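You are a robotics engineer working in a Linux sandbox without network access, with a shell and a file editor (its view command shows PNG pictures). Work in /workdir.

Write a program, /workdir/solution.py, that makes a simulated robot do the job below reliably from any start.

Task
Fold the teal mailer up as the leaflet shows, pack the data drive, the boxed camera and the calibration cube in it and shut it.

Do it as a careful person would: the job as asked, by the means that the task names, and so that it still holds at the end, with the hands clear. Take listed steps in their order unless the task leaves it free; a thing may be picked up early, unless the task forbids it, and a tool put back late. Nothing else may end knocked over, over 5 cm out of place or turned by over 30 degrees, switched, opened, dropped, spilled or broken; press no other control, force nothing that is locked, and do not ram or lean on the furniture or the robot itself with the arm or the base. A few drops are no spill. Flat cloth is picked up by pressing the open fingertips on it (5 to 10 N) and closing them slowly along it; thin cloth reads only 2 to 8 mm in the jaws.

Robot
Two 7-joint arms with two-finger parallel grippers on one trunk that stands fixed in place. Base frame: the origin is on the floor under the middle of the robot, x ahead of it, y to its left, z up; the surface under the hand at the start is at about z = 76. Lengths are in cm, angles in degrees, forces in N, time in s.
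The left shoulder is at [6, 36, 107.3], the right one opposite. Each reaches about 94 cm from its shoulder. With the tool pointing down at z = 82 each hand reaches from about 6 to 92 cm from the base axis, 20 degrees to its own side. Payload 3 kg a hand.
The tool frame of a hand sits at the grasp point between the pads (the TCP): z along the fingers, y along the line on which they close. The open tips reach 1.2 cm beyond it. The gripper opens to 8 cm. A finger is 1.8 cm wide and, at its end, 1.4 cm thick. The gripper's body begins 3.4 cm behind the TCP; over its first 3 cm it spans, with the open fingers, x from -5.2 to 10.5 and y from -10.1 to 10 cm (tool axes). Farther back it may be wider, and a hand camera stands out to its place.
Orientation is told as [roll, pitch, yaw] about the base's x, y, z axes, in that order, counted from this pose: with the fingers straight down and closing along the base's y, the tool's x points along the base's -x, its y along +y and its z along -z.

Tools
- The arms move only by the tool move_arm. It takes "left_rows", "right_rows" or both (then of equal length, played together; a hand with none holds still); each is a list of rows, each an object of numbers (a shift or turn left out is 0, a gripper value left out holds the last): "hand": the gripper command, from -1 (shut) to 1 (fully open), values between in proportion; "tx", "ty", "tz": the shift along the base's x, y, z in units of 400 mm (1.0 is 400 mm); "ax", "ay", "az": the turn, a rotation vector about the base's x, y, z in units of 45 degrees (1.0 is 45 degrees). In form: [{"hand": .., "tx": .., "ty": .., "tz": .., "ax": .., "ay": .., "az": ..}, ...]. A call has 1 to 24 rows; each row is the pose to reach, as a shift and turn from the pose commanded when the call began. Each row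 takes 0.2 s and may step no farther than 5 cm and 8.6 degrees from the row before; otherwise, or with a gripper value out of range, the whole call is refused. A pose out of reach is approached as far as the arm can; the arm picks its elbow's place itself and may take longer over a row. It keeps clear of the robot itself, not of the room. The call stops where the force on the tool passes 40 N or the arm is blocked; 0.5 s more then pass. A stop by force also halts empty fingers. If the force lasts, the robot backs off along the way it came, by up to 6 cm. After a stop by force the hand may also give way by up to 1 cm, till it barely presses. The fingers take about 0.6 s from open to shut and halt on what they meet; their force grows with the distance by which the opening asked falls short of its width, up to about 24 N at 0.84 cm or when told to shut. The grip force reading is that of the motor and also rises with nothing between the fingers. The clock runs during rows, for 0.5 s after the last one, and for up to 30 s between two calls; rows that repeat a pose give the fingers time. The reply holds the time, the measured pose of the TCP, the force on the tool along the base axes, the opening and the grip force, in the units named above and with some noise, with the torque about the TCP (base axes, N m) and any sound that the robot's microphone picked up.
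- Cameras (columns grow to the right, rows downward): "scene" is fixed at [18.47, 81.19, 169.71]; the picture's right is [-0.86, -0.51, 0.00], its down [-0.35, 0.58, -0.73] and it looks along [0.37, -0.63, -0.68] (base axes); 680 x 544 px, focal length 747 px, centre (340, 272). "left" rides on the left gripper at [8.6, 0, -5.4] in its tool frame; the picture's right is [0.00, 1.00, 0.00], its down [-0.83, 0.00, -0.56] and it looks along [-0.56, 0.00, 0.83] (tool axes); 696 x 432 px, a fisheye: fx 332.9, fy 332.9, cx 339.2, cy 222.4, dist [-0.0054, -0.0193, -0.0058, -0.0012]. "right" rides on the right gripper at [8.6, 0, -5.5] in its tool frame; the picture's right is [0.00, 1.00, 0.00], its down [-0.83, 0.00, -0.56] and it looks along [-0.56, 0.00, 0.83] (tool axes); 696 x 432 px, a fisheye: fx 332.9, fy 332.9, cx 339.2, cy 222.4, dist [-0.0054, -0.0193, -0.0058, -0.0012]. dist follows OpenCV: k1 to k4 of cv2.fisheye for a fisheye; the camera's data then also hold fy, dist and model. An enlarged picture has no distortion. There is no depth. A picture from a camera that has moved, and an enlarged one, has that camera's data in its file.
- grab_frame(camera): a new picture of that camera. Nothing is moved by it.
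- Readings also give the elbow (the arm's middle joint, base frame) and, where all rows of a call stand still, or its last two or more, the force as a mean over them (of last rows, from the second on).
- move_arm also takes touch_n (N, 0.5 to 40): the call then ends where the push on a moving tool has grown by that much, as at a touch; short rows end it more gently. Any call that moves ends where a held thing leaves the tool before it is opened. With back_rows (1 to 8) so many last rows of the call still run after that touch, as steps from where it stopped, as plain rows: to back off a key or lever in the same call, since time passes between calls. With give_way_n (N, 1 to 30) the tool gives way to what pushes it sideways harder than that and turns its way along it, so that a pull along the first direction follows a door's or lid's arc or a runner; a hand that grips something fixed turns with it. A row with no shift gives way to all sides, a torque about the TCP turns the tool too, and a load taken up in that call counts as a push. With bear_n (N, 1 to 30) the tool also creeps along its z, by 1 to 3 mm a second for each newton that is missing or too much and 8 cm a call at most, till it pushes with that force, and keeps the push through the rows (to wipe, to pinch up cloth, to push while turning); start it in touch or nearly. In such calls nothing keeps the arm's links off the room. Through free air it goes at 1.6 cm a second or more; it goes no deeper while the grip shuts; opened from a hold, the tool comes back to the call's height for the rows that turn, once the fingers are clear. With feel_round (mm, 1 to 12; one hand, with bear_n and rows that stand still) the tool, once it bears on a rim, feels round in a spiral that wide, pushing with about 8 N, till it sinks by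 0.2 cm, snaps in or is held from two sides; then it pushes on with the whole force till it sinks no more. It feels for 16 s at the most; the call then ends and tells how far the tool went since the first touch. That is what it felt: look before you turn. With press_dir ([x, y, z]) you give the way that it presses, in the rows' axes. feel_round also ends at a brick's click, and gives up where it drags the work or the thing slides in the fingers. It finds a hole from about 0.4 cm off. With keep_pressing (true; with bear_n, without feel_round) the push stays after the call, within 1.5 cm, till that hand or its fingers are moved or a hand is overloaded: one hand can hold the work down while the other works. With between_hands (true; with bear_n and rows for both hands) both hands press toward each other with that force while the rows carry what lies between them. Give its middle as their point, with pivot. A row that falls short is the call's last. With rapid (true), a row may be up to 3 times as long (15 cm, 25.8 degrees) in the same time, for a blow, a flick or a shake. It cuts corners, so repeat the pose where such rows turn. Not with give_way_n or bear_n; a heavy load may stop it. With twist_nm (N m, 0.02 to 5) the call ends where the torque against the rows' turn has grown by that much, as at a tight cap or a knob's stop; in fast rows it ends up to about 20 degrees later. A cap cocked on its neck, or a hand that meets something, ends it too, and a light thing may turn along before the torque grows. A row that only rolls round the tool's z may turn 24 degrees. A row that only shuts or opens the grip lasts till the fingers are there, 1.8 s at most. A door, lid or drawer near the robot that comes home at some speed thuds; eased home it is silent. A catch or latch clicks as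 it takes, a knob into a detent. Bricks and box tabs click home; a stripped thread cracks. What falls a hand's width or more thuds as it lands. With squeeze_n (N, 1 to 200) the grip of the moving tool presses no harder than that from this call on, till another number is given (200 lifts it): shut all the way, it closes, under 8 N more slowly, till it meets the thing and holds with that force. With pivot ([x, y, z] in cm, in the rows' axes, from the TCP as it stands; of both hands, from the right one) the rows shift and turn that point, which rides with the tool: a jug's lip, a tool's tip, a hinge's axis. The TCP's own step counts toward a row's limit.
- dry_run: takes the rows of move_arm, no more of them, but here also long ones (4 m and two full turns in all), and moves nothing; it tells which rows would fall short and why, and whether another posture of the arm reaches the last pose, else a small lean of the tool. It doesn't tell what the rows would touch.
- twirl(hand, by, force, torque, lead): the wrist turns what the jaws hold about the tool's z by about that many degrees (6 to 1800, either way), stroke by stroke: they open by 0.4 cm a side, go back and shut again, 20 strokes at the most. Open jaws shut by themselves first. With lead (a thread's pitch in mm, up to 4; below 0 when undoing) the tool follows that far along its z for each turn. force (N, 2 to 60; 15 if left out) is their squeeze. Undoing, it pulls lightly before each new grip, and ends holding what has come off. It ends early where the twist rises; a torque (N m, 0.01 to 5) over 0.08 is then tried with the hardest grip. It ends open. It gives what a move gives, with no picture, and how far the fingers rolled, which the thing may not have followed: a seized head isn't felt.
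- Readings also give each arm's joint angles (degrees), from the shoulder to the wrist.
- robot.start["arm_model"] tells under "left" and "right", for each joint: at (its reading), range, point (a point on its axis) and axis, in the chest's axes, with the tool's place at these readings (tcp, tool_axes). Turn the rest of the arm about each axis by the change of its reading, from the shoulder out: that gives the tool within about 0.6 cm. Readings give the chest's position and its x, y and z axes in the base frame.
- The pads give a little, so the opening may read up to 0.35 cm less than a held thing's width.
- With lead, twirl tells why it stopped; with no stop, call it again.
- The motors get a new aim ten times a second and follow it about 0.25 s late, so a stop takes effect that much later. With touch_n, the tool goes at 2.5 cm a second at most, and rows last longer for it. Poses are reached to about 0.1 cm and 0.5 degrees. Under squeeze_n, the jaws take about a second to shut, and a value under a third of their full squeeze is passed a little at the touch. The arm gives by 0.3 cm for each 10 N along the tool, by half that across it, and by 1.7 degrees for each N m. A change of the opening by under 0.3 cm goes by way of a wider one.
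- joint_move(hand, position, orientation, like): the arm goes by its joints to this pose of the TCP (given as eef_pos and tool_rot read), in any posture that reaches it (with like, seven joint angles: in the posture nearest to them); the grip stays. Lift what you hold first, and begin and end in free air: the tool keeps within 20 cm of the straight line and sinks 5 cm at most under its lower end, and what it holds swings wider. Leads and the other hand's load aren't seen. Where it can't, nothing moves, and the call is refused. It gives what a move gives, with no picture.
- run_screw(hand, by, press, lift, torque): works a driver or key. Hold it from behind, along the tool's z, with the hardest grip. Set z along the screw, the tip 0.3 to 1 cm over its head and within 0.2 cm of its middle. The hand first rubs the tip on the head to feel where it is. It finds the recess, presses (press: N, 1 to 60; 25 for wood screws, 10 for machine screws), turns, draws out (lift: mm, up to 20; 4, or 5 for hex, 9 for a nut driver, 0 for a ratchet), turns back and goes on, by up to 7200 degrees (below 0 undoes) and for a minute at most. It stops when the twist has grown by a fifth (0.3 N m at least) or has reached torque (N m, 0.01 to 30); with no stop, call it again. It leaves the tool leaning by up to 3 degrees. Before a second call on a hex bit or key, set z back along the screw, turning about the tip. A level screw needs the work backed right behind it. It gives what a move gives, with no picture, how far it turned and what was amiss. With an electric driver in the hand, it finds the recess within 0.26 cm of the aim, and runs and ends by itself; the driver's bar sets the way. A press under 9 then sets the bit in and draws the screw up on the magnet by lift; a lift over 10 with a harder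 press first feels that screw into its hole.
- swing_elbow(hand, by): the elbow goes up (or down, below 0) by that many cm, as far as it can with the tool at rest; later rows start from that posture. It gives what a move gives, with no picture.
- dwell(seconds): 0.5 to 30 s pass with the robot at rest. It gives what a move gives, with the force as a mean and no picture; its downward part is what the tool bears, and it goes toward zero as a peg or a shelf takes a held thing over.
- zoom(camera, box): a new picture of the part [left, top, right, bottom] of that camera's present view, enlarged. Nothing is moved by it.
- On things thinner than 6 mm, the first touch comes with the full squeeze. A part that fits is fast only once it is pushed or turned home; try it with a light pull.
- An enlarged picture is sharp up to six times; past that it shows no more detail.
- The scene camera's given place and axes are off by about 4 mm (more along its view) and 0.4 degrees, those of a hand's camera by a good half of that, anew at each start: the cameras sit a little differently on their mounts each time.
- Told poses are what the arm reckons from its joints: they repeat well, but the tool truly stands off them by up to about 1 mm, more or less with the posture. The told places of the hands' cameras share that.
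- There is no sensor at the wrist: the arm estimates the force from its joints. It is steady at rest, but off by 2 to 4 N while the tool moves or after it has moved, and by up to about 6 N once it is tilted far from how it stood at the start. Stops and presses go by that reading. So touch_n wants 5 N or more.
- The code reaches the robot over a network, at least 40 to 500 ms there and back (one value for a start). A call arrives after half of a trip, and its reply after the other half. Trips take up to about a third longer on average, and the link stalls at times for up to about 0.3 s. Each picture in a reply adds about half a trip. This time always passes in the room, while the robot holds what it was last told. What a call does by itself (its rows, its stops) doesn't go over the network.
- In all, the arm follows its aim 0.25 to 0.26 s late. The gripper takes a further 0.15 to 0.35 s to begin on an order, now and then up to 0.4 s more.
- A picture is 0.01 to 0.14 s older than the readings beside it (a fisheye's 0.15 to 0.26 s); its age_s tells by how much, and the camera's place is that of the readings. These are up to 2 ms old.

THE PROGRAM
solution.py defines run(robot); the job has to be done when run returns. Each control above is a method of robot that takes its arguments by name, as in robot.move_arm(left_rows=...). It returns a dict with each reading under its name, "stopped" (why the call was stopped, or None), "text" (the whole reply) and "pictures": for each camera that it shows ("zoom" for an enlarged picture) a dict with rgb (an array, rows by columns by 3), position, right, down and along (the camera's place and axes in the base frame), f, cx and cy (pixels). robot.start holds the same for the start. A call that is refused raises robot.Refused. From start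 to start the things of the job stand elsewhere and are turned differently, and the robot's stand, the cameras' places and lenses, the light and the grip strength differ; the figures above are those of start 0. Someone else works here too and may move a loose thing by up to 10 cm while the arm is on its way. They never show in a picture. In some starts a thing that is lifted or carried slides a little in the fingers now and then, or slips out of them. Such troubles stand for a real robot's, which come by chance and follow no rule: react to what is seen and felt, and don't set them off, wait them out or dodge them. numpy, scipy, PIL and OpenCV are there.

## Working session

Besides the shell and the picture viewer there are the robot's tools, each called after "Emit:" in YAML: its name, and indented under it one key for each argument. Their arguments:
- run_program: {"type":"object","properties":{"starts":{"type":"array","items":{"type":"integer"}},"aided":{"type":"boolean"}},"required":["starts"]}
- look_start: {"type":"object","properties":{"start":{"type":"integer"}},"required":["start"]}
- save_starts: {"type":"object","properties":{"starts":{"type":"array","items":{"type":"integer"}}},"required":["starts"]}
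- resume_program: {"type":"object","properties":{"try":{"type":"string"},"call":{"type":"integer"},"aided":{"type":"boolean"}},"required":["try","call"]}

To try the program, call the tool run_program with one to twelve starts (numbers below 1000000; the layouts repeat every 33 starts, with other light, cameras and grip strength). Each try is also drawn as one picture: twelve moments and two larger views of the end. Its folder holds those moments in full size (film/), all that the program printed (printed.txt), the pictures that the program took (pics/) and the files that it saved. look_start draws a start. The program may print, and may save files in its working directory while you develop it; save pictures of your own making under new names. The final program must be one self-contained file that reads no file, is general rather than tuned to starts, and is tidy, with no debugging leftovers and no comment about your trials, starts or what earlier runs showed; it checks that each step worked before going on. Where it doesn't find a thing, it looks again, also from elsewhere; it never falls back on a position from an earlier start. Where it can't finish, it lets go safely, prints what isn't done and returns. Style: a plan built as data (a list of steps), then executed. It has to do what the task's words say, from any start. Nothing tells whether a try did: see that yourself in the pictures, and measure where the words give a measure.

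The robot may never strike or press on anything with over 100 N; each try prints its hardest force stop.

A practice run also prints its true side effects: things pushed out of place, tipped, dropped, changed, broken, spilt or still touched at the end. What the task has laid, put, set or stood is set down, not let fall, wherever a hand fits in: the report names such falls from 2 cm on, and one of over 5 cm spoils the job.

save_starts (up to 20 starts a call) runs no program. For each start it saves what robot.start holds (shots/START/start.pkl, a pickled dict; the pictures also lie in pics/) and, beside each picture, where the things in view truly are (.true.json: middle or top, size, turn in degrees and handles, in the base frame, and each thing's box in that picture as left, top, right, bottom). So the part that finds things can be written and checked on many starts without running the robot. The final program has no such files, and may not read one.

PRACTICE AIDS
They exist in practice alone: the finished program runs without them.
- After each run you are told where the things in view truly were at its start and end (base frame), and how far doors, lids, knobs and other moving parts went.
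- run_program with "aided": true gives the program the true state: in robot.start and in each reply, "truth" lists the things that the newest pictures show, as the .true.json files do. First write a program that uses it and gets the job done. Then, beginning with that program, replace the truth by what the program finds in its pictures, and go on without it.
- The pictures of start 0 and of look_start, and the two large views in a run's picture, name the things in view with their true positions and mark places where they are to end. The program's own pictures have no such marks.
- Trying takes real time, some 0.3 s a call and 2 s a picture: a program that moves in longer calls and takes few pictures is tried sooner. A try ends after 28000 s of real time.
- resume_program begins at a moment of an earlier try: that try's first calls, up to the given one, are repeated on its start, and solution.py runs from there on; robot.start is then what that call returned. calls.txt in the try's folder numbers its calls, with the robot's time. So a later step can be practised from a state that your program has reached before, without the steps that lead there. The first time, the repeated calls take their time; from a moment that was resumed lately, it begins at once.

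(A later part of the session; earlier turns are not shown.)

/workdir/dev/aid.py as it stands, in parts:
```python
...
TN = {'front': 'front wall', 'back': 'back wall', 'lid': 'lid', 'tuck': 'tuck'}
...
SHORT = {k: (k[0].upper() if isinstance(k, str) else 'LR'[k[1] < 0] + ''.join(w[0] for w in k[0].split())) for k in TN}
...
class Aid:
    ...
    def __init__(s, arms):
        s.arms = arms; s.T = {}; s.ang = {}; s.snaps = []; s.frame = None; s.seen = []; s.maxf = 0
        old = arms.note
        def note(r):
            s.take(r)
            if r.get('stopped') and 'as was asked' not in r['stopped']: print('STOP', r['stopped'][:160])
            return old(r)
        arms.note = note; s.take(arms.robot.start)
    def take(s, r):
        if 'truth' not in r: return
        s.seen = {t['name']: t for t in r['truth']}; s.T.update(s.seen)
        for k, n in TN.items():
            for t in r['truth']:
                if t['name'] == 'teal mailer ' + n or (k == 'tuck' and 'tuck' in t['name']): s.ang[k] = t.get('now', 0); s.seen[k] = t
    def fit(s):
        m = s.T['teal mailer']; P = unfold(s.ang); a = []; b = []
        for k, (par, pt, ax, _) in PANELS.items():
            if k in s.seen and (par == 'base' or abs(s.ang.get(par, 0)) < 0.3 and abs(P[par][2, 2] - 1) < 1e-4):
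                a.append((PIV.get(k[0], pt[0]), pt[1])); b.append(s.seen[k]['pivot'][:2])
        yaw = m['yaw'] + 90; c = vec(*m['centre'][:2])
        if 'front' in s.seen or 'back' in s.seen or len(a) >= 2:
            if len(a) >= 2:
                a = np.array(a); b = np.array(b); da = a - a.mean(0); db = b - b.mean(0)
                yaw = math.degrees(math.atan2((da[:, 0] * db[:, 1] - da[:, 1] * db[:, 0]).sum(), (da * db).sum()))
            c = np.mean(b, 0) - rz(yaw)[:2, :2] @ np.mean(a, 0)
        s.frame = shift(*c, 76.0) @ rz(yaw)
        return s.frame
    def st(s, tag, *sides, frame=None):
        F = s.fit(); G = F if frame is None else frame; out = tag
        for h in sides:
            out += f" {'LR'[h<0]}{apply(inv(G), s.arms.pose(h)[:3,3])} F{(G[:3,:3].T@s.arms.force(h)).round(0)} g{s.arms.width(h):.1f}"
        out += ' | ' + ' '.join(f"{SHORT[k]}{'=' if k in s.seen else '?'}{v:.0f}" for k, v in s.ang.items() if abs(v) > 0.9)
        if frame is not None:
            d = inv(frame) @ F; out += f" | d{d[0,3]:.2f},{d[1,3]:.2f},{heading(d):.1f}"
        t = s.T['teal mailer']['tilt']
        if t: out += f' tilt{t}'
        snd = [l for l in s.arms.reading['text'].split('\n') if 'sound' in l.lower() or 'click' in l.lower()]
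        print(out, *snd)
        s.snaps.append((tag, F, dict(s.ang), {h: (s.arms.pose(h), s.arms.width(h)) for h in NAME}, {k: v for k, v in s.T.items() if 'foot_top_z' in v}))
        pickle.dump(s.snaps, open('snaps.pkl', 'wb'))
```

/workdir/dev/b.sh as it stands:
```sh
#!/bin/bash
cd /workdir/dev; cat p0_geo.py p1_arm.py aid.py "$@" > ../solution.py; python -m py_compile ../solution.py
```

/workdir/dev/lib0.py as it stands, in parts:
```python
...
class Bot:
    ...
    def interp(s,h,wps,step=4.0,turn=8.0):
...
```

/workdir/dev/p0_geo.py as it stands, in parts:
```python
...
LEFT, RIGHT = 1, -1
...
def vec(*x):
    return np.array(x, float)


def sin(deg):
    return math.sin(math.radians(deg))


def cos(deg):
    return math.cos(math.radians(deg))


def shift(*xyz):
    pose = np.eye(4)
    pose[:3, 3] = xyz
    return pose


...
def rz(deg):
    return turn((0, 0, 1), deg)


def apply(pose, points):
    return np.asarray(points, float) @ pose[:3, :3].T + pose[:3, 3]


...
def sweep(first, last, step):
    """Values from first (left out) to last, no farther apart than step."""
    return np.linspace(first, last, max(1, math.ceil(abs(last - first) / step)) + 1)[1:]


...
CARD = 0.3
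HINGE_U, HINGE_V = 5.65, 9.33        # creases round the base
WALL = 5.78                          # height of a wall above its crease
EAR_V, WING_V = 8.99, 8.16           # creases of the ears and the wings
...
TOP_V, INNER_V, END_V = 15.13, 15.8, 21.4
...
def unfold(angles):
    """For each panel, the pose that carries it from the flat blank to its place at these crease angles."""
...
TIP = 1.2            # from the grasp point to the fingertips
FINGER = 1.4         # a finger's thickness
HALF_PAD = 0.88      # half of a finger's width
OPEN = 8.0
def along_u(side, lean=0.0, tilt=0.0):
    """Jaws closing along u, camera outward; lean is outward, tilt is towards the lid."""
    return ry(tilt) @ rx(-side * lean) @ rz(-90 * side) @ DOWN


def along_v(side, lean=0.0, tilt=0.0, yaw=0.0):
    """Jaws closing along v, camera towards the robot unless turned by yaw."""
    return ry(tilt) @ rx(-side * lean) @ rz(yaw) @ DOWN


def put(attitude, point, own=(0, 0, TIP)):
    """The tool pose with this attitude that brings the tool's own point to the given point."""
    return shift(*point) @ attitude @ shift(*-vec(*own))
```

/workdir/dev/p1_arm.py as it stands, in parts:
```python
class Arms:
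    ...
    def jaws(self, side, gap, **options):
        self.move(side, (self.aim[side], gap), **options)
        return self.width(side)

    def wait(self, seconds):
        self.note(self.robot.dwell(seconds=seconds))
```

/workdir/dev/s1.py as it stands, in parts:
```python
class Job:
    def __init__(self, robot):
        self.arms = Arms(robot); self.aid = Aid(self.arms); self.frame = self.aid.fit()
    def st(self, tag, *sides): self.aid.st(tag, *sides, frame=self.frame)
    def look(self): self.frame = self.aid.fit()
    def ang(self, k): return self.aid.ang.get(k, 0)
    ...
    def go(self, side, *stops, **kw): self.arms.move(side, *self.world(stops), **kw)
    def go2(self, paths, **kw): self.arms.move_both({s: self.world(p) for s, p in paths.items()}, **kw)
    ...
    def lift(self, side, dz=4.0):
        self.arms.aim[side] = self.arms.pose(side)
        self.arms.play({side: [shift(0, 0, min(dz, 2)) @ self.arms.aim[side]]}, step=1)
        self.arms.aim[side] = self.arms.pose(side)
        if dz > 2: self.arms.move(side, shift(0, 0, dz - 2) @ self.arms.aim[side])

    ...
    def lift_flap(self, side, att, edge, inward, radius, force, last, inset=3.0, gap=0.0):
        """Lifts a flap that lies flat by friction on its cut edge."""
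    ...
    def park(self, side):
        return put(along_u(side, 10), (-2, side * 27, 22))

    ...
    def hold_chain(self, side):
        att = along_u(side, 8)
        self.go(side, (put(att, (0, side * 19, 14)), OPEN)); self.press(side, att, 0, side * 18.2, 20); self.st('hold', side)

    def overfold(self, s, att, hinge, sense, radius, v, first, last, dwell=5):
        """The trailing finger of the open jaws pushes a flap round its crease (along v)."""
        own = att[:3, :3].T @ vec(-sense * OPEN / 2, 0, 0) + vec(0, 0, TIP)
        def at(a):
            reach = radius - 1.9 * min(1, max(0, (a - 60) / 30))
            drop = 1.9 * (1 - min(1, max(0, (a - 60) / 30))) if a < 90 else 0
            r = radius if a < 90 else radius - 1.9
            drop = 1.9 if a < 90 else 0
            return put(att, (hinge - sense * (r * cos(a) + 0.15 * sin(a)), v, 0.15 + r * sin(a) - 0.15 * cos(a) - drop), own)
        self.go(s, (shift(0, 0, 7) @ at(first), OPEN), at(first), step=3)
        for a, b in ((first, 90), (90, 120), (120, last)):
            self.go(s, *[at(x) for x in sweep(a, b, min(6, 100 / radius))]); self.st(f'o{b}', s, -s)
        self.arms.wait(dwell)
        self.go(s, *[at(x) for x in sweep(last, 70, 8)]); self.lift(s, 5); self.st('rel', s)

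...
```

Emit:
resume_program:
  try: "036_start0"
  call: 52
  aided: true

```text
start 0: the program ran to its end; ended at 158 s after 15 calls; force stops 1, the hardest at 40 N; side effects: mailer right inner is still touched; mailer left front ear is still touched; picture: runs/037_start0/film.png
truly, at the start (base frame, cm): teal mailer middle [54.8, 1.2, 76.1], turned -105.0 degrees; data drive middle [54.7, -36.3, 77.3], turned -25.0 degrees; teal mailer inside top [55.1, 1.1, 76.3], turned -105.0 degrees; boxed camera middle [57.4, -29.3, 77.7], turned -18.0 degrees; calibration cube middle [52.2, -42.8, 77.8], turned -9.0 degrees; teal mailer left outer wall middle [58.0, 13.0, 76.1], turned to -0.0 degrees (shut 90.0, open 0.0); teal mailer left back ear middle [65.9, 10.0, 76.1], turned to 0.0 degrees (shut 90.0, open 0.0); teal mailer left wall top middle [58.9, 16.1, 76.1], turned to 0.0 degrees (shut 90.0, open 0.0); teal mailer left inner wall middle [59.7, 19.2, 76.1], turned to 0.0 degrees (shut 90.0, open 0.0); teal mailer left front ear middle [49.7, 14.5, 76.1], turned to -0.0 degrees (shut 90.0, open 0.0); teal mailer back wall middle [63.0, -1.1, 76.1], turned to -0.0 degrees (shut 90.0, open 0.0); teal mailer left lid wing middle [73.9, 6.6, 76.1], turned to 0.0 degrees (shut 90.0, open 0.0); teal mailer front wall middle [46.5, 3.5, 76.1], turned to 0.0 degrees (shut 90.0, open 0.0); teal mailer lid middle [71.1, -3.3, 76.1], turned to -0.0 degrees (shut 90.0, open 0.0); post tray middle [54.7, -36.3, 76.6], turned -21.0 degrees; teal mailer right back ear middle [59.8, -12.1, 76.1], turned to 0.0 degrees (shut 90.0, open 0.0)
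truly, at the end (base frame, cm): teal mailer middle [58.3, 4.8, 76.2], turned -100.0 degrees; data drive middle [54.7, -36.3, 77.3], turned -25.0 degrees; teal mailer inside top [58.7, 4.7, 76.3], turned -100.0 degrees; boxed camera middle [57.4, -29.3, 77.7], turned -18.0 degrees; teal mailer right wall top middle [55.5, -10.5, 76.2], turned to -0.3 degrees (shut 90.0, open 0.0); teal mailer right inner wall middle [55.0, -13.6, 76.1], turned to 0.3 degrees (shut 90.0, open 0.0); teal mailer left front ear middle [55.5, 16.8, 78.9], turned to 19.6 degrees (shut 90.0, open 0.0); teal mailer right outer wall middle [56.1, -7.3, 76.2], turned to 0.0 degrees (shut 90.0, open 0.0); teal mailer left outer wall middle [60.5, 16.8, 76.2], turned to 0.0 degrees (shut 90.0, open 0.0); teal mailer right front ear middle [50.5, -5.5, 78.9], turned to -1.3 degrees (shut 90.0, open 0.0); teal mailer left wall top middle [61.1, 20.0, 76.2], turned to 1.1 degrees (shut 90.0, open 0.0); teal mailer right back ear middle [62.9, -7.8, 78.7], turned to -1.0 degrees (shut 90.0, open 0.0); teal mailer left inner wall middle [61.7, 23.1, 76.3], turned to 1.2 degrees (shut 90.0, open 0.0); teal mailer left back ear middle [64.3, 12.7, 79.7], turned to 91.8 degrees (shut 90.0, open 0.0); teal mailer front wall middle [52.7, 5.8, 79.0], turned to 87.8 degrees (shut 90.0, open 0.0); teal mailer right lid wing middle [66.1, -7.2, 86.8], turned to 0.2 degrees (shut 90.0, open 0.0)
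truly, parts that move: teal mailer left outer wall turns from 90 (shut) to 0 (open) degrees: -0 at the start, -12.8 to 0.6 on the way, 0 at the end; teal mailer left back ear turns from 90 (shut) to 0 (open) degrees: 0 at the start, -1.1 to 156.9 on the way, 91.8 at the end; teal mailer left wall top turns from 90 (shut) to 0 (open) degrees: 0 at the start, 0 to 8 on the way, 1.1 at the end; teal mailer left inner wall turns from 90 (shut) to 0 (open) degrees: 0 at the start, 0 to 2 on the way, 1.2 at the end; teal mailer left front ear turns from 90 (shut) to 0 (open) degrees: -0 at the start, -11.9 to 40.5 on the way, 19.6 at the end; teal mailer back wall turns from 90 (shut) to 0 (open) degrees: -0 at the start, -0 to 113.5 on the way, 67.4 at the end; teal mailer left lid wing turns from 90 (shut) to 0 (open) degrees: 0 at the start, 0 to 0.6 on the way, 0.6 at the end; teal mailer front wall turns from 90 (shut) to 0 (open) degrees: 0 at the start, 0 to 142.1 on the way, 87.8 at the end
start | F=83 B=78 Lid=4 T?2 Rfe=-1 Rbe=-1 | d0.00,0.00,0.0
at L[ 3.47 13.98  3.86] F[ 2.  2. -1.] g8.0 | F?83 B?78 Lid?4 T?2 Rfe=-1 Rbe=-1 Lfe=-1 Lbe=-1 | d-0.01,-0.01,-0.0
e45 L[0.45 9.26 3.88] F[ 0. -1. -1.] g8.0 | F?83 B?78 Lid?4 T?2 Rfe=-1 Rbe=-1 Lfe=-1 Lbe=42 | d-0.04,-0.01,0.1
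e90 L[1.93 5.03 3.82] F[ 1.  3. -3.] g8.0 | F=83 B=84 Lid=3 T?2 Rfe=-1 Rbe=-1 Lfe=-1 Lbe=92 | d-0.04,-0.01,0.1
e130 L[1.44 2.3  3.71] F[-1.  2. -1.] g8.0 | F=83 B=79 Lid=3 T?2 Rfe=-1 Rbe=-1 Lfe=-1 Lbe=131 | d-0.06,-0.01,0.2
e162 L[3.35 0.85 3.67] F[-0. -0. -2.] g8.0 | F=86 B=68 Lid=3 T?2 Rfe=-1 Rbe=-1 Lfe?-1 Lbe=157 | d-0.06,-0.01,0.2
rel L[0.26 3.82 8.72] F[ 2. -2. -4.] g8.0 | F=83 B=67 Lid=3 T?2 Rfe=-1 Rbe=-1 Lfe=-1 Lbe=92 | d-0.00,0.00,0.0
at L[-7.81 13.72  3.69] F[ 2.  1. -3.] g0.0 | F=83 B?67 Lid?3 T?2 Rfe=-1 Rbe=-1 Lfe=-1 Lbe=92 | d0.01,-0.01,0.0
e45 L[-3.94 13.56  3.77] F[-4.  5.  1.] g0.0 | F=102 B?67 Lid?3 T?2 Rfe=-1 Rbe=-1 Ro=1 Li=1 Lfe=30 Lbe=92 Lo=-5 Lt=2 | d0.22,-0.06,-0.7 tilt1
e90 L[-1.73 11.62  4.05] F[-2. 28. 10.] g0.0 | F=107 B?67 Lid?3 T?2 Rfe=-1 Rbe=-1 Ro=2 Li=2 Lfe=40 Lbe=92 Lo=-13 Lt=8 | d1.44,-1.17,-3.8 tilt3
STOP stopped in row 4 (right hand): the force on the tool passed its limit at 40 N (the readings are from after the stop); the commanded pose is now the measured one
TROUBLE stopped in row 4 (right hand): the force on the tool passed its limit at 40 N (the readings are from after the stop); the commanded pose is now the measured one
end L[-1.37 10.91  4.13] F[ 1. -3. -3.] g0.0 R[  0.24 -19.02   1.61] F[ 0. -0.  1.] g8.0 | F=89 B?67 Lid?3 T?2 Rfe=-1 Rbe=-1 Li=1 Lfe=20 Lbe=92 Lt=1 | d3.11,-2.45,-9.0
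```

```bash
cd /workdir/dev; python - <<'E'
s=open('aid.py').read()
s=s.replace("            s.take(r)\n","            s.take(r); s.n += 1\n").replace("s.maxf = 0","s.n = 0").replace("out = tag\n","out = f'#{s.n} ' + tag\n")
s=s.replace("""' '.join(f"{SHORT[k]}{'=' if k in s.seen else '?'}{v:.0f}" for k, v in s.ang.items() if abs(v) > 0.9)""","""' '.join(f"{SHORT[k]}{'=' if k in s.seen else '?'}{s.ang[k]:.0f}" for k in TN if abs(s.ang.get(k, 0)) > 2.4)""")
open('aid.py','w').write(s)
s=open('s1.py').read()
i=s.index('    def overfold')
s=s[:i]+'''    def push_pose(self, s, end, radius, v, a, tilt=0.0, inset=1.9):
        """Open jaws along u whose trailing finger bears from outside on the front (end -1) or back wall at angle a."""
        r, drop = (radius, 1.9) if a < 90 else (radius - inset, 0.0)
        point = (end * (HINGE_U + r * cos(a) + 0.15 * sin(a)), v, 0.15 + r * sin(a) - 0.15 * cos(a) - drop)
        return put(along_u(s, 8, tilt), point, (0, end * s * OPEN / 2, TIP))

    def front_wall(self):
        s = LEFT
        at = lambda a: self.push_pose(s, -1, WALL, -3.5, a)
        self.go(s, (shift(0, 0, 7) @ at(30), OPEN), at(30), step=3)
        self.go(s, *[at(a) for a in sweep(30, 160, 6)]); self.st('f160', s)
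        self.arms.wait(8)
        self.go(s, *[at(a) for a in sweep(160, 70, 8)]); self.lift(s, 5); self.st('rel', s)

    def back_wall(self):
        s, R = LEFT, 21.85
        at = lambda a, inset=1.9: self.push_pose(s, 1, R, -1, a, np.interp(a, (112, 142, 160), (0, 38, 20)), inset)
        self.go(s, put(along_u(s, 8), (5, 3, 20)), shift(0, 0, 8) @ at(20), at(20), step=3)
        out = [at(a) for a in sweep(20, 142, 4)]
        slide = [at(142, x) for x in sweep(1.9, R - 4.4, 1.2)]
        press = [at(a, R - 4.4) for a in sweep(142, 156, 2)]
        self.go(s, *out); self.st('b142', s)
        self.go(s, *slide); self.st('slid', s, -s)
        self.go(s, *press); self.st('press', s, -s)
        self.arms.wait(8)
        self.go(s, *(out[12:] + slide + press)[::-1]); self.lift(s, 5); self.st('rel', s)
        self.go(s, put(along_u(s), (8, 14, 28)), self.park(s))

    def ear(self, s, end, last=162):
        """end: -1 front, 1 back"""
        wall = 'back' if end > 0 else 'front'
        hinge = apply(unfold({wall: min(90, self.ang(wall) + 3)})[wall], (end * (HINGE_U + (3.3 if end > 0 else 1)), s * EAR_V, CARD / 2))
        hinge[2] = 0
        def at(a):
            out, normal = vec(-end * sin(a), s * cos(a), 0), vec(end * cos(a), s * sin(a), 0)
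            if end > 0:
                past = np.interp(a, (90, 125), (0, 1))
                att = rz(s * min(a, 90)) @ along_u(s, np.interp(a, (0, 90, 150), (18, 20, 28)))
                return put(att, hinge + (3.0 + 1.3 * past) * out + 0.15 * normal + vec(0, 0, 3.0), (-HALF_PAD, s * OPEN / 2, TIP)), OPEN
            corner = np.interp(a, (80, 100), (-HALF_PAD, HALF_PAD))
            return put(along_v(s, 18), hinge + np.interp(a, (0, 80, 100, 130), (3.6, 4.6, 3.4, 4.3)) * out + 0.15 * normal + vec(0, 0, 1.6), (corner, -s * FINGER, TIP)), 0.0
        p, g = at(-14)
        self.go(s, (shift(0, s * 3, 7) @ p, g), shift(0, s * 3, 0) @ p, p, step=3)
        for a, b in ((-14, 60), (60, 110), (110, last)):
            self.go(s, *[at(x) for x in sweep(a, b, 6)]); self.st(f'e{b}', s)
        self.arms.wait(5)
        self.go(s, *[at(x) for x in sweep(last, 110, 10)])
        self.go(s, shift(-1 if end > 0 else 0, 0, 7) @ self.at(s))
        self.go(s, put(along_v(s), (-4, s * 16, 14))); self.st('rel')

    def restore(self, s):
        at = lambda a: self.push_pose(s, 1, 21.85, s * 1.0, a)
        self.go(s, self.park(s), put(along_u(s, 8), (8, s * 14, 30)), shift(0, 0, 7) @ at(58), at(58))
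        self.go(s, *[at(a) for a in sweep(58, 100, 4)]); self.st('r100', s)
        self.go(s, *[at(a) for a in sweep(100, 78, 4)]); self.lift(s, 5)
        self.go(s, put(along_u(s), (8, s * 14, 28)), self.park(s)); self.st('restored')

    def unhold(self, s):
        self.lift(s, 10); self.go(s, self.park(s))

    def ears(self):
        for s in (LEFT, RIGHT):
            if s == RIGHT: self.unhold(RIGHT); self.go(LEFT, self.park(LEFT)); self.look(); self.hold_chain(LEFT)
            self.look(); self.ear(s, 1); self.look(); self.ear(s, -1)
        self.restore(RIGHT); self.unhold(LEFT)

    def side_wall(self, s):
        self.look()
        grip = put(along_u(-s, 15, -1.5), (-HINGE_U - 0.1, -s * 7.0, 3.3))
        self.go(-s, (shift(0, 0, 7) @ grip, 4.0), grip); self.arms.jaws(-s, 0); self.st('grip', -s)
        u = -1.0; att = along_v(s, 0, -5)
        self.go(s, (put(along_v(s), (u, s * 24, 14)), 0.0))
        arc = self.lift_flap(s, att, vec(u, s * END_V, 0), vec(0, -s, 0), END_V - HINGE_V, 6, 88)
        self.go(s, arc(86, 14), step=1); self.st('rel', s)
        gap = 5.2
        def outer(a, r=12.07):
            return put(att, (u, s * (HINGE_V + r * cos(a) + 0.15), 0.15 + r * sin(a) - 1.9), (0, -s * (gap / 2 + FINGER), TIP))
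        self.go(s, (shift(0, s * 1, 5) @ outer(28), gap), outer(28), step=2)
        self.go(s, *[outer(a) for a in sweep(28, 90, 5)]); self.st('up', s)
        def over(a):
            r = np.interp(a, (0, 70, 90), (4.3, 5.2, 6.0))
            return put(att, (u, s * (HINGE_V - r * sin(a) + 0.15 * cos(a)), 5.95 + r * cos(a) + 0.15 * sin(a)), (0, -s * (gap / 2 + FINGER), TIP))
        self.go(s, *[over(a) for a in sweep(0, 90, 6)]); self.st('over', s)
        def down(a):
            r = 3.95; v = 8.66 - r * cos(a) - 0.15 * sin(a); g = 9.48 + 0.3 * cos(a) - v
            return put(att, (u, s * v, 5.95 - r * sin(a) + 0.15 * cos(a)), (0, -s * g / 2, TIP)), g
        for a, b in ((0, 40), (40, 70), (70, 90)):
            self.go(s, *[down(x) for x in sweep(a, b, 5)]); self.st(f'd{b}', s)
        self.arms.jaws(s, 0); self.st('shut', s)
        self.arms.jaws(s, 3); self.lift(s, 8); self.st('rel', s)
        self.arms.jaws(-s, 4); self.lift(-s, 8)
        self.go2({s: [self.park(s)], -s: [self.park(-s)]}); self.st('done')
'''
open('s1.py','w').write(s)
E
cat > t2.py <<'E'
def run(robot):
    j = Job(robot)
    try:
        j.frame = shift(55, 7.2, 76)
        j.hold_chain(RIGHT); j.look(); j.front_wall(); j.look(); j.back_wall(); j.ears(); j.side_wall(LEFT); j.side_wall(RIGHT)
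    except (Trouble, robot.Refused) as e: print('TROUBLE', str(e)[-250:]); j.st('end', LEFT, RIGHT)
E
sed -i 's/self.frame = self.aid.fit()$/self.frame = self.aid.fit() if "teal mailer" in self.aid.T else None/; ' s1.py; grep -n "def look" s1.py; ./b.sh s1.py t2.py; sed -n 28,40p ../runs/036_start0/calls.txt
```

```text
6:    def look(self): self.frame = self.aid.fit() if "teal mailer" in self.aid.T else None
28 65.8 s move_arm
29 67.0 s move_arm
30 68.2 s move_arm
31 70.4 s move_arm
32 72.0 s move_arm
33 73.6 s move_arm
34 75.5 s move_arm
35 76.9 s move_arm
36 80.6 s move_arm
37 83.4 s move_arm
38 85.2 s move_arm
39 87.0 s move_arm
40 92.8 s dwell
```

```bash
cd /workdir/dev; python - <<'E'
s=open('aid.py').read()
s=s.replace("        m = s.T['teal mailer']; P =","        if 'teal mailer' not in s.seen: return s.frame\n        m = s.T['teal mailer']; P =")
s=s.replace("        t = s.T['teal mailer']['tilt']\n","        t = s.seen.get('teal mailer', {}).get('tilt')\n")
s=s.replace("        if frame is not None:\n","        if frame is not None and 'teal mailer' in s.seen:\n")
s=s.replace("s.frame = None;","s.frame = np.eye(4);")
open('aid.py','w').write(s)
s=open('s1.py').read()
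s=s.replace('''self.frame = self.aid.fit() if "teal mailer" in self.aid.T else None\n    def st''','''self.frame = self.aid.fit()\n    def st''')
s=s.replace('''def look(self): self.frame = self.aid.fit() if "teal mailer" in self.aid.T else None''','''def look(self): self.frame = self.aid.fit() if "teal mailer" in self.aid.seen else self.frame''')
open('s1.py','w').write(s)
E
head -7 s1.py; ./b.sh s1.py t2.py
```

```text
class Job:
    def __init__(self, robot):
        self.arms = Arms(robot); self.aid = Aid(self.arms); self.frame = self.aid.fit()
    def st(self, tag, *sides): self.aid.st(tag, *sides, frame=self.frame)
    def look(self): self.frame = self.aid.fit() if "teal mailer" in self.aid.seen else self.frame
    def ang(self, k): return self.aid.ang.get(k, 0)
```

Emit:
resume_program:
  try: "036_start0"
  call: 32
  aided: true

```text
start 0: the program ran to its end; ended at 87 s after 6 calls; force stops 1, the hardest at 40 N; side effects: mailer front is still touched; mailer right inner is still touched; picture: runs/038_start0/film.png
truly, at the start (base frame, cm): teal mailer middle [54.8, 1.2, 76.1], turned -105.0 degrees; data drive middle [54.7, -36.3, 77.3], turned -25.0 degrees; teal mailer inside top [55.1, 1.1, 76.3], turned -105.0 degrees; boxed camera middle [57.4, -29.3, 77.7], turned -18.0 degrees; calibration cube middle [52.2, -42.8, 77.8], turned -9.0 degrees; teal mailer left outer wall middle [58.0, 13.0, 76.1], turned to -0.0 degrees (shut 90.0, open 0.0); teal mailer left back ear middle [65.9, 10.0, 76.1], turned to 0.0 degrees (shut 90.0, open 0.0); teal mailer left wall top middle [58.9, 16.1, 76.1], turned to 0.0 degrees (shut 90.0, open 0.0); teal mailer left inner wall middle [59.7, 19.2, 76.1], turned to 0.0 degrees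 (shut 90.0, open 0.0); teal mailer left front ear middle [49.7, 14.5, 76.1], turned to -0.0 degrees (shut 90.0, open 0.0); teal mailer back wall middle [63.0, -1.1, 76.1], turned to -0.0 degrees (shut 90.0, open 0.0); teal mailer left lid wing middle [73.9, 6.6, 76.1], turned to 0.0 degrees (shut 90.0, open 0.0); teal mailer front wall middle [46.5, 3.5, 76.1], turned to 0.0 degrees (shut 90.0, open 0.0); teal mailer lid middle [71.1, -3.3, 76.1], turned to -0.0 degrees (shut 90.0, open 0.0); post tray middle [54.7, -36.3, 76.6], turned -21.0 degrees; teal mailer right back ear middle [59.8, -12.1, 76.1], turned to 0.0 degrees (shut 90.0, open 0.0)
truly, at the end (base frame, cm): teal mailer middle [56.5, 7.2, 76.1], turned -92.0 degrees; data drive middle [54.7, -36.3, 77.3], turned -25.0 degrees; teal mailer inside top [56.9, 7.2, 76.3], turned -92.0 degrees; boxed camera middle [57.4, -29.3, 77.7], turned -18.0 degrees; teal mailer right inner wall middle [55.8, -11.5, 76.1], turned to 0.1 degrees (shut 90.0, open 0.0); teal mailer right wall top middle [55.9, -8.3, 76.2], turned to -0.1 degrees (shut 90.0, open 0.0); teal mailer front wall middle [52.4, 7.4, 78.6], turned to 121.0 degrees (shut 90.0, open 0.0); teal mailer right outer wall middle [56.0, -5.0, 76.2], turned to 0.0 degrees (shut 90.0, open 0.0); teal mailer right front ear middle [51.8, -4.1, 78.5], turned to -0.8 degrees (shut 90.0, open 0.0); teal mailer back wall middle [64.8, 6.9, 77.5], turned to 27.0 degrees (shut 90.0, open 0.0); teal mailer right back ear middle [64.2, -4.6, 77.4], turned to 0.1 degrees (shut 90.0, open 0.0); teal mailer left front ear middle [52.7, 18.8, 78.5], turned to -0.8 degrees (shut 90.0, open 0.0); teal mailer left outer wall middle [57.0, 19.4, 76.2], turned to 0.1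 degrees (shut 90.0, open 0.0); teal mailer lid middle [72.2, 6.6, 81.3], turned to -0.1 degrees (shut 90.0, open 0.0); teal mailer left back ear middle [65.1, 18.3, 77.4], turned to 0.1 degrees (shut 90.0, open 0.0); teal mailer right lid wing middle [71.9, -3.8, 81.3], turned to 0.2 degrees (shut 90.0, open 0.0)
truly, parts that move: teal mailer left outer wall turns from 90 (shut) to 0 (open) degrees: -0 at the start, -0 to 0.6 on the way, 0.1 at the end; teal mailer left back ear turns from 90 (shut) to 0 (open) degrees: 0 at the start, 0 to 0.1 on the way, 0.1 at the end; teal mailer left wall top turns from 90 (shut) to 0 (open) degrees: 0 at the start, 0 to 0 on the way, -0 at the end; teal mailer left inner wall turns from 90 (shut) to 0 (open) degrees: 0 at the start, 0 to 0 on the way, -0 at the end; teal mailer left front ear turns from 90 (shut) to 0 (open) degrees: -0 at the start, -0.8 to -0 on the way, -0.8 at the end; teal mailer back wall turns from 90 (shut) to 0 (open) degrees: -0 at the start, -0 to 61.5 on the way, 27 at the end; teal mailer left lid wing turns from 90 (shut) to 0 (open) degrees: 0 at the start, 0 to 0.1 on the way, 0.1 at the end; teal mailer front wall turns from 90 (shut) to 0 (open) degrees: 0 at the start, 0 to 121.8 on the way, 121 at the end
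#4 hold R[ -0.01 -18.34   1.58] F[-6. -3. 20.] g8.0 | F=49 B=28 | d-0.42,0.11,0.0
STOP stopped in row 22 (right hand): the force on the tool passed its limit at 40 N (the readings are from after the stop); the commanded pose is now the measured on
TROUBLE stopped in row 22 (right hand): the force on the tool passed its limit at 40 N (the readings are from after the stop); the commanded pose is now the measured one
#6 end L[ 1.57 -3.39  3.93] F[ 1. -1. -1.] g8.0 R[  0.58 -18.41   1.63] F[ 1. -0.  2.] g8.0 | F=122 B=27 | d1.87,-0.11,-2.1
```

```bash
cd /workdir/dev; python - <<'E'
s=open('s1.py').read()
s=s.replace('''        at = lambda a: self.push_pose(s, -1, WALL, -3.5, a)
''','''        def at(a):
            r = np.interp(a, (90, 120, 160), (4.3, 5.2, 3.2))
            return self.push_pose(s, -1, WALL, -3.5, a, inset=WALL - r)
''')
s=s.replace('''*[at(a) for a in sweep(30, 160, 6)]); self.st('f160', s)''','''*[at(a) for a in sweep(30, 126, 6)]); self.st('f126', s, -s)
        self.go(s, *[at(a) for a in sweep(126, 159, 4)]); self.st('f159', s, -s)''')
s=s.replace("sweep(160, 70, 8)","sweep(159, 70, 8)")
open('s1.py','w').write(s)
E
./b.sh s1.py t2.py
```

```text
(no output)
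```

Emit:
resume_program:
  try: "036_start0"
  call: 32
  aided: true

```text
start 0: the program ran to its end; ended at 147 s after 23 calls; force stops 1, the hardest at 40 N; side effects: mailer right inner is still touched; picture: runs/039_start0/film.png
truly, at the start (base frame, cm): teal mailer middle [54.8, 1.2, 76.1], turned -105.0 degrees; data drive middle [54.7, -36.3, 77.3], turned -25.0 degrees; teal mailer inside top [55.1, 1.1, 76.3], turned -105.0 degrees; boxed camera middle [57.4, -29.3, 77.7], turned -18.0 degrees; calibration cube middle [52.2, -42.8, 77.8], turned -9.0 degrees; teal mailer left outer wall middle [58.0, 13.0, 76.1], turned to -0.0 degrees (shut 90.0, open 0.0); teal mailer left back ear middle [65.9, 10.0, 76.1], turned to 0.0 degrees (shut 90.0, open 0.0); teal mailer left wall top middle [58.9, 16.1, 76.1], turned to 0.0 degrees (shut 90.0, open 0.0); teal mailer left inner wall middle [59.7, 19.2, 76.1], turned to 0.0 degrees (shut 90.0, open 0.0); teal mailer left front ear middle [49.7, 14.5, 76.1], turned to -0.0 degrees (shut 90.0, open 0.0); teal mailer back wall middle [63.0, -1.1, 76.1], turned to -0.0 degrees (shut 90.0, open 0.0); teal mailer left lid wing middle [73.9, 6.6, 76.1], turned to 0.0 degrees (shut 90.0, open 0.0); teal mailer front wall middle [46.5, 3.5, 76.1], turned to 0.0 degrees (shut 90.0, open 0.0); teal mailer lid middle [71.1, -3.3, 76.1], turned to -0.0 degrees (shut 90.0, open 0.0); post tray middle [54.7, -36.3, 76.6], turned -21.0 degrees; teal mailer right back ear middle [59.8, -12.1, 76.1], turned to 0.0 degrees (shut 90.0, open 0.0)
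truly, at the end (base frame, cm): teal mailer middle [54.3, 6.0, 76.1], turned -89.0 degrees; data drive middle [54.7, -36.3, 77.3], turned -25.0 degrees; teal mailer inside top [54.7, 6.0, 76.3], turned -89.0 degrees; boxed camera middle [57.4, -29.3, 77.7], turned -18.0 degrees; calibration cube middle [52.2, -42.8, 77.8], turned -9.0 degrees; teal mailer right inner wall middle [54.5, -12.7, 76.1], turned to 0.3 degrees (shut 90.0, open 0.0); teal mailer right wall top middle [54.4, -9.5, 76.2], turned to -0.3 degrees (shut 90.0, open 0.0); teal mailer right outer wall middle [54.4, -6.3, 76.2], turned to 0.0 degrees (shut 90.0, open 0.0); teal mailer left back ear middle [60.5, 17.4, 78.9], turned to -12.2 degrees (shut 90.0, open 0.0); teal mailer left wall top middle [54.1, 21.4, 76.2], turned to 0.0 degrees (shut 90.0, open 0.0); teal mailer left inner wall middle [54.1, 24.6, 76.2], turned to 0.0 degrees (shut 90.0, open 0.0); teal mailer left outer wall middle [54.1, 18.2, 76.2], turned to 0.1 degrees (shut 90.0, open 0.0); teal mailer right back ear middle [60.7, -5.4, 78.9], turned to -13.2 degrees (shut 90.0, open 0.0); teal mailer right front ear middle [48.3, -5.6, 78.9], turned to -1.0 degrees (shut 90.0, open 0.0); teal mailer left lid wing middle [60.5, 16.3, 87.5], turned to -1.3 degrees (shut 90.0, open 0.0); teal mailer left front ear middle [48.1, 17.4, 78.9], turned to -1.0 degrees (shut 90.0, open 0.0)
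truly, parts that move: teal mailer left outer wall turns from 90 (shut) to 0 (open) degrees: -0 at the start, -0 to 0.5 on the way, 0.1 at the end; teal mailer left back ear turns from 90 (shut) to 0 (open) degrees: 0 at the start, -12.2 to 0.1 on the way, -12.2 at the end; teal mailer left wall top turns from 90 (shut) to 0 (open) degrees: 0 at the start, 0 to 0 on the way, 0 at the end; teal mailer left inner wall turns from 90 (shut) to 0 (open) degrees: 0 at the start, 0 to 0 on the way, 0 at the end; teal mailer left front ear turns from 90 (shut) to 0 (open) degrees: -0 at the start, -9.8 to -0 on the way, -1 at the end; teal mailer back wall turns from 90 (shut) to 0 (open) degrees: -0 at the start, -0 to 148.2 on the way, 88 at the end; teal mailer left lid wing turns from 90 (shut) to 0 (open) degrees: 0 at the start, -1.3 to 0.1 on the way, -1.3 at the end; teal mailer front wall turns from 90 (shut) to 0 (open) degrees: 0 at the start, 0 to 141.1 on the way, 81.6 at the end
#4 hold R[ -0.01 -18.34   1.58] F[-6. -3. 20.] g8.0 | F=49 B=28 | d-0.42,0.11,0.0
#6 f126 L[ 0.88 -3.32  5.31] F[-4.  0. -3.] g8.0 R[  0.67 -18.33   1.6 ] F[-1.  2. 20.] g8.0 | F=118 B=28 | d0.97,0.01,-2.1 tilt2
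#7 f159 L[ 1.45 -3.39  3.48] F[-1. -1. 14.] g8.0 R[  0.68 -18.32   1.6 ] F[-0.  1. 21.] g8.0 | F=139 B=28 Lfe=-4 Rfe=-4 | d0.97,0.03,-2.2
#11 rel L[-3.77 -3.33  9.79] F[ 0. -0. -1.] g8.0 | F=83 B=27 | d0.97,0.03,-2.2
#14 b142 L[-12.39  -0.75  15.96] F[ 4. -1.  1.] g8.0 | F=83 B=135 Lid=10 | d-0.02,-0.01,0.2
#15 slid L[-0.02 -0.74  6.57] F[ 3. -0.  4.] g8.0 R[  0.4  -18.34   1.59] F[-1.  1. 23.] g8.0 | F=83 B=140 Lid=4 Rbe=-7 | d-0.02,-0.01,0.2
#16 press L[-1.   -0.77  5.49] F[ 7.  1. 13.] g8.0 R[  0.4  -18.34   1.6 ] F[-1.  2. 22.] g8.0 | F=83 B=145 Lid=15 Rbe=-17 | d-0.11,-0.01,0.5
#21 rel L[ 8.84 -0.79 25.06] F[ 2. -0. -4.] g8.0 | F=82 B=88 Rbe=-13 | d-0.52,-0.02,1.6
STOP stopped in row 10 (right hand): the force on the tool passed its limit at 40 N (the readings are from after the stop); the commanded pose is now the measured on
TROUBLE stopped in row 10 (right hand): the force on the tool passed its limit at 40 N (the readings are from after the stop); the commanded pose is now the measured one
#23 end L[ 3.51 15.    3.98] F[ 3. -1. -1.] g8.0 R[  0.43 -18.71   1.63] F[-1.  1.  4.] g8.0 | F?82 B?88 Lbe=-12 Rbe=-13 | d-0.77,-1.40,1.3
```

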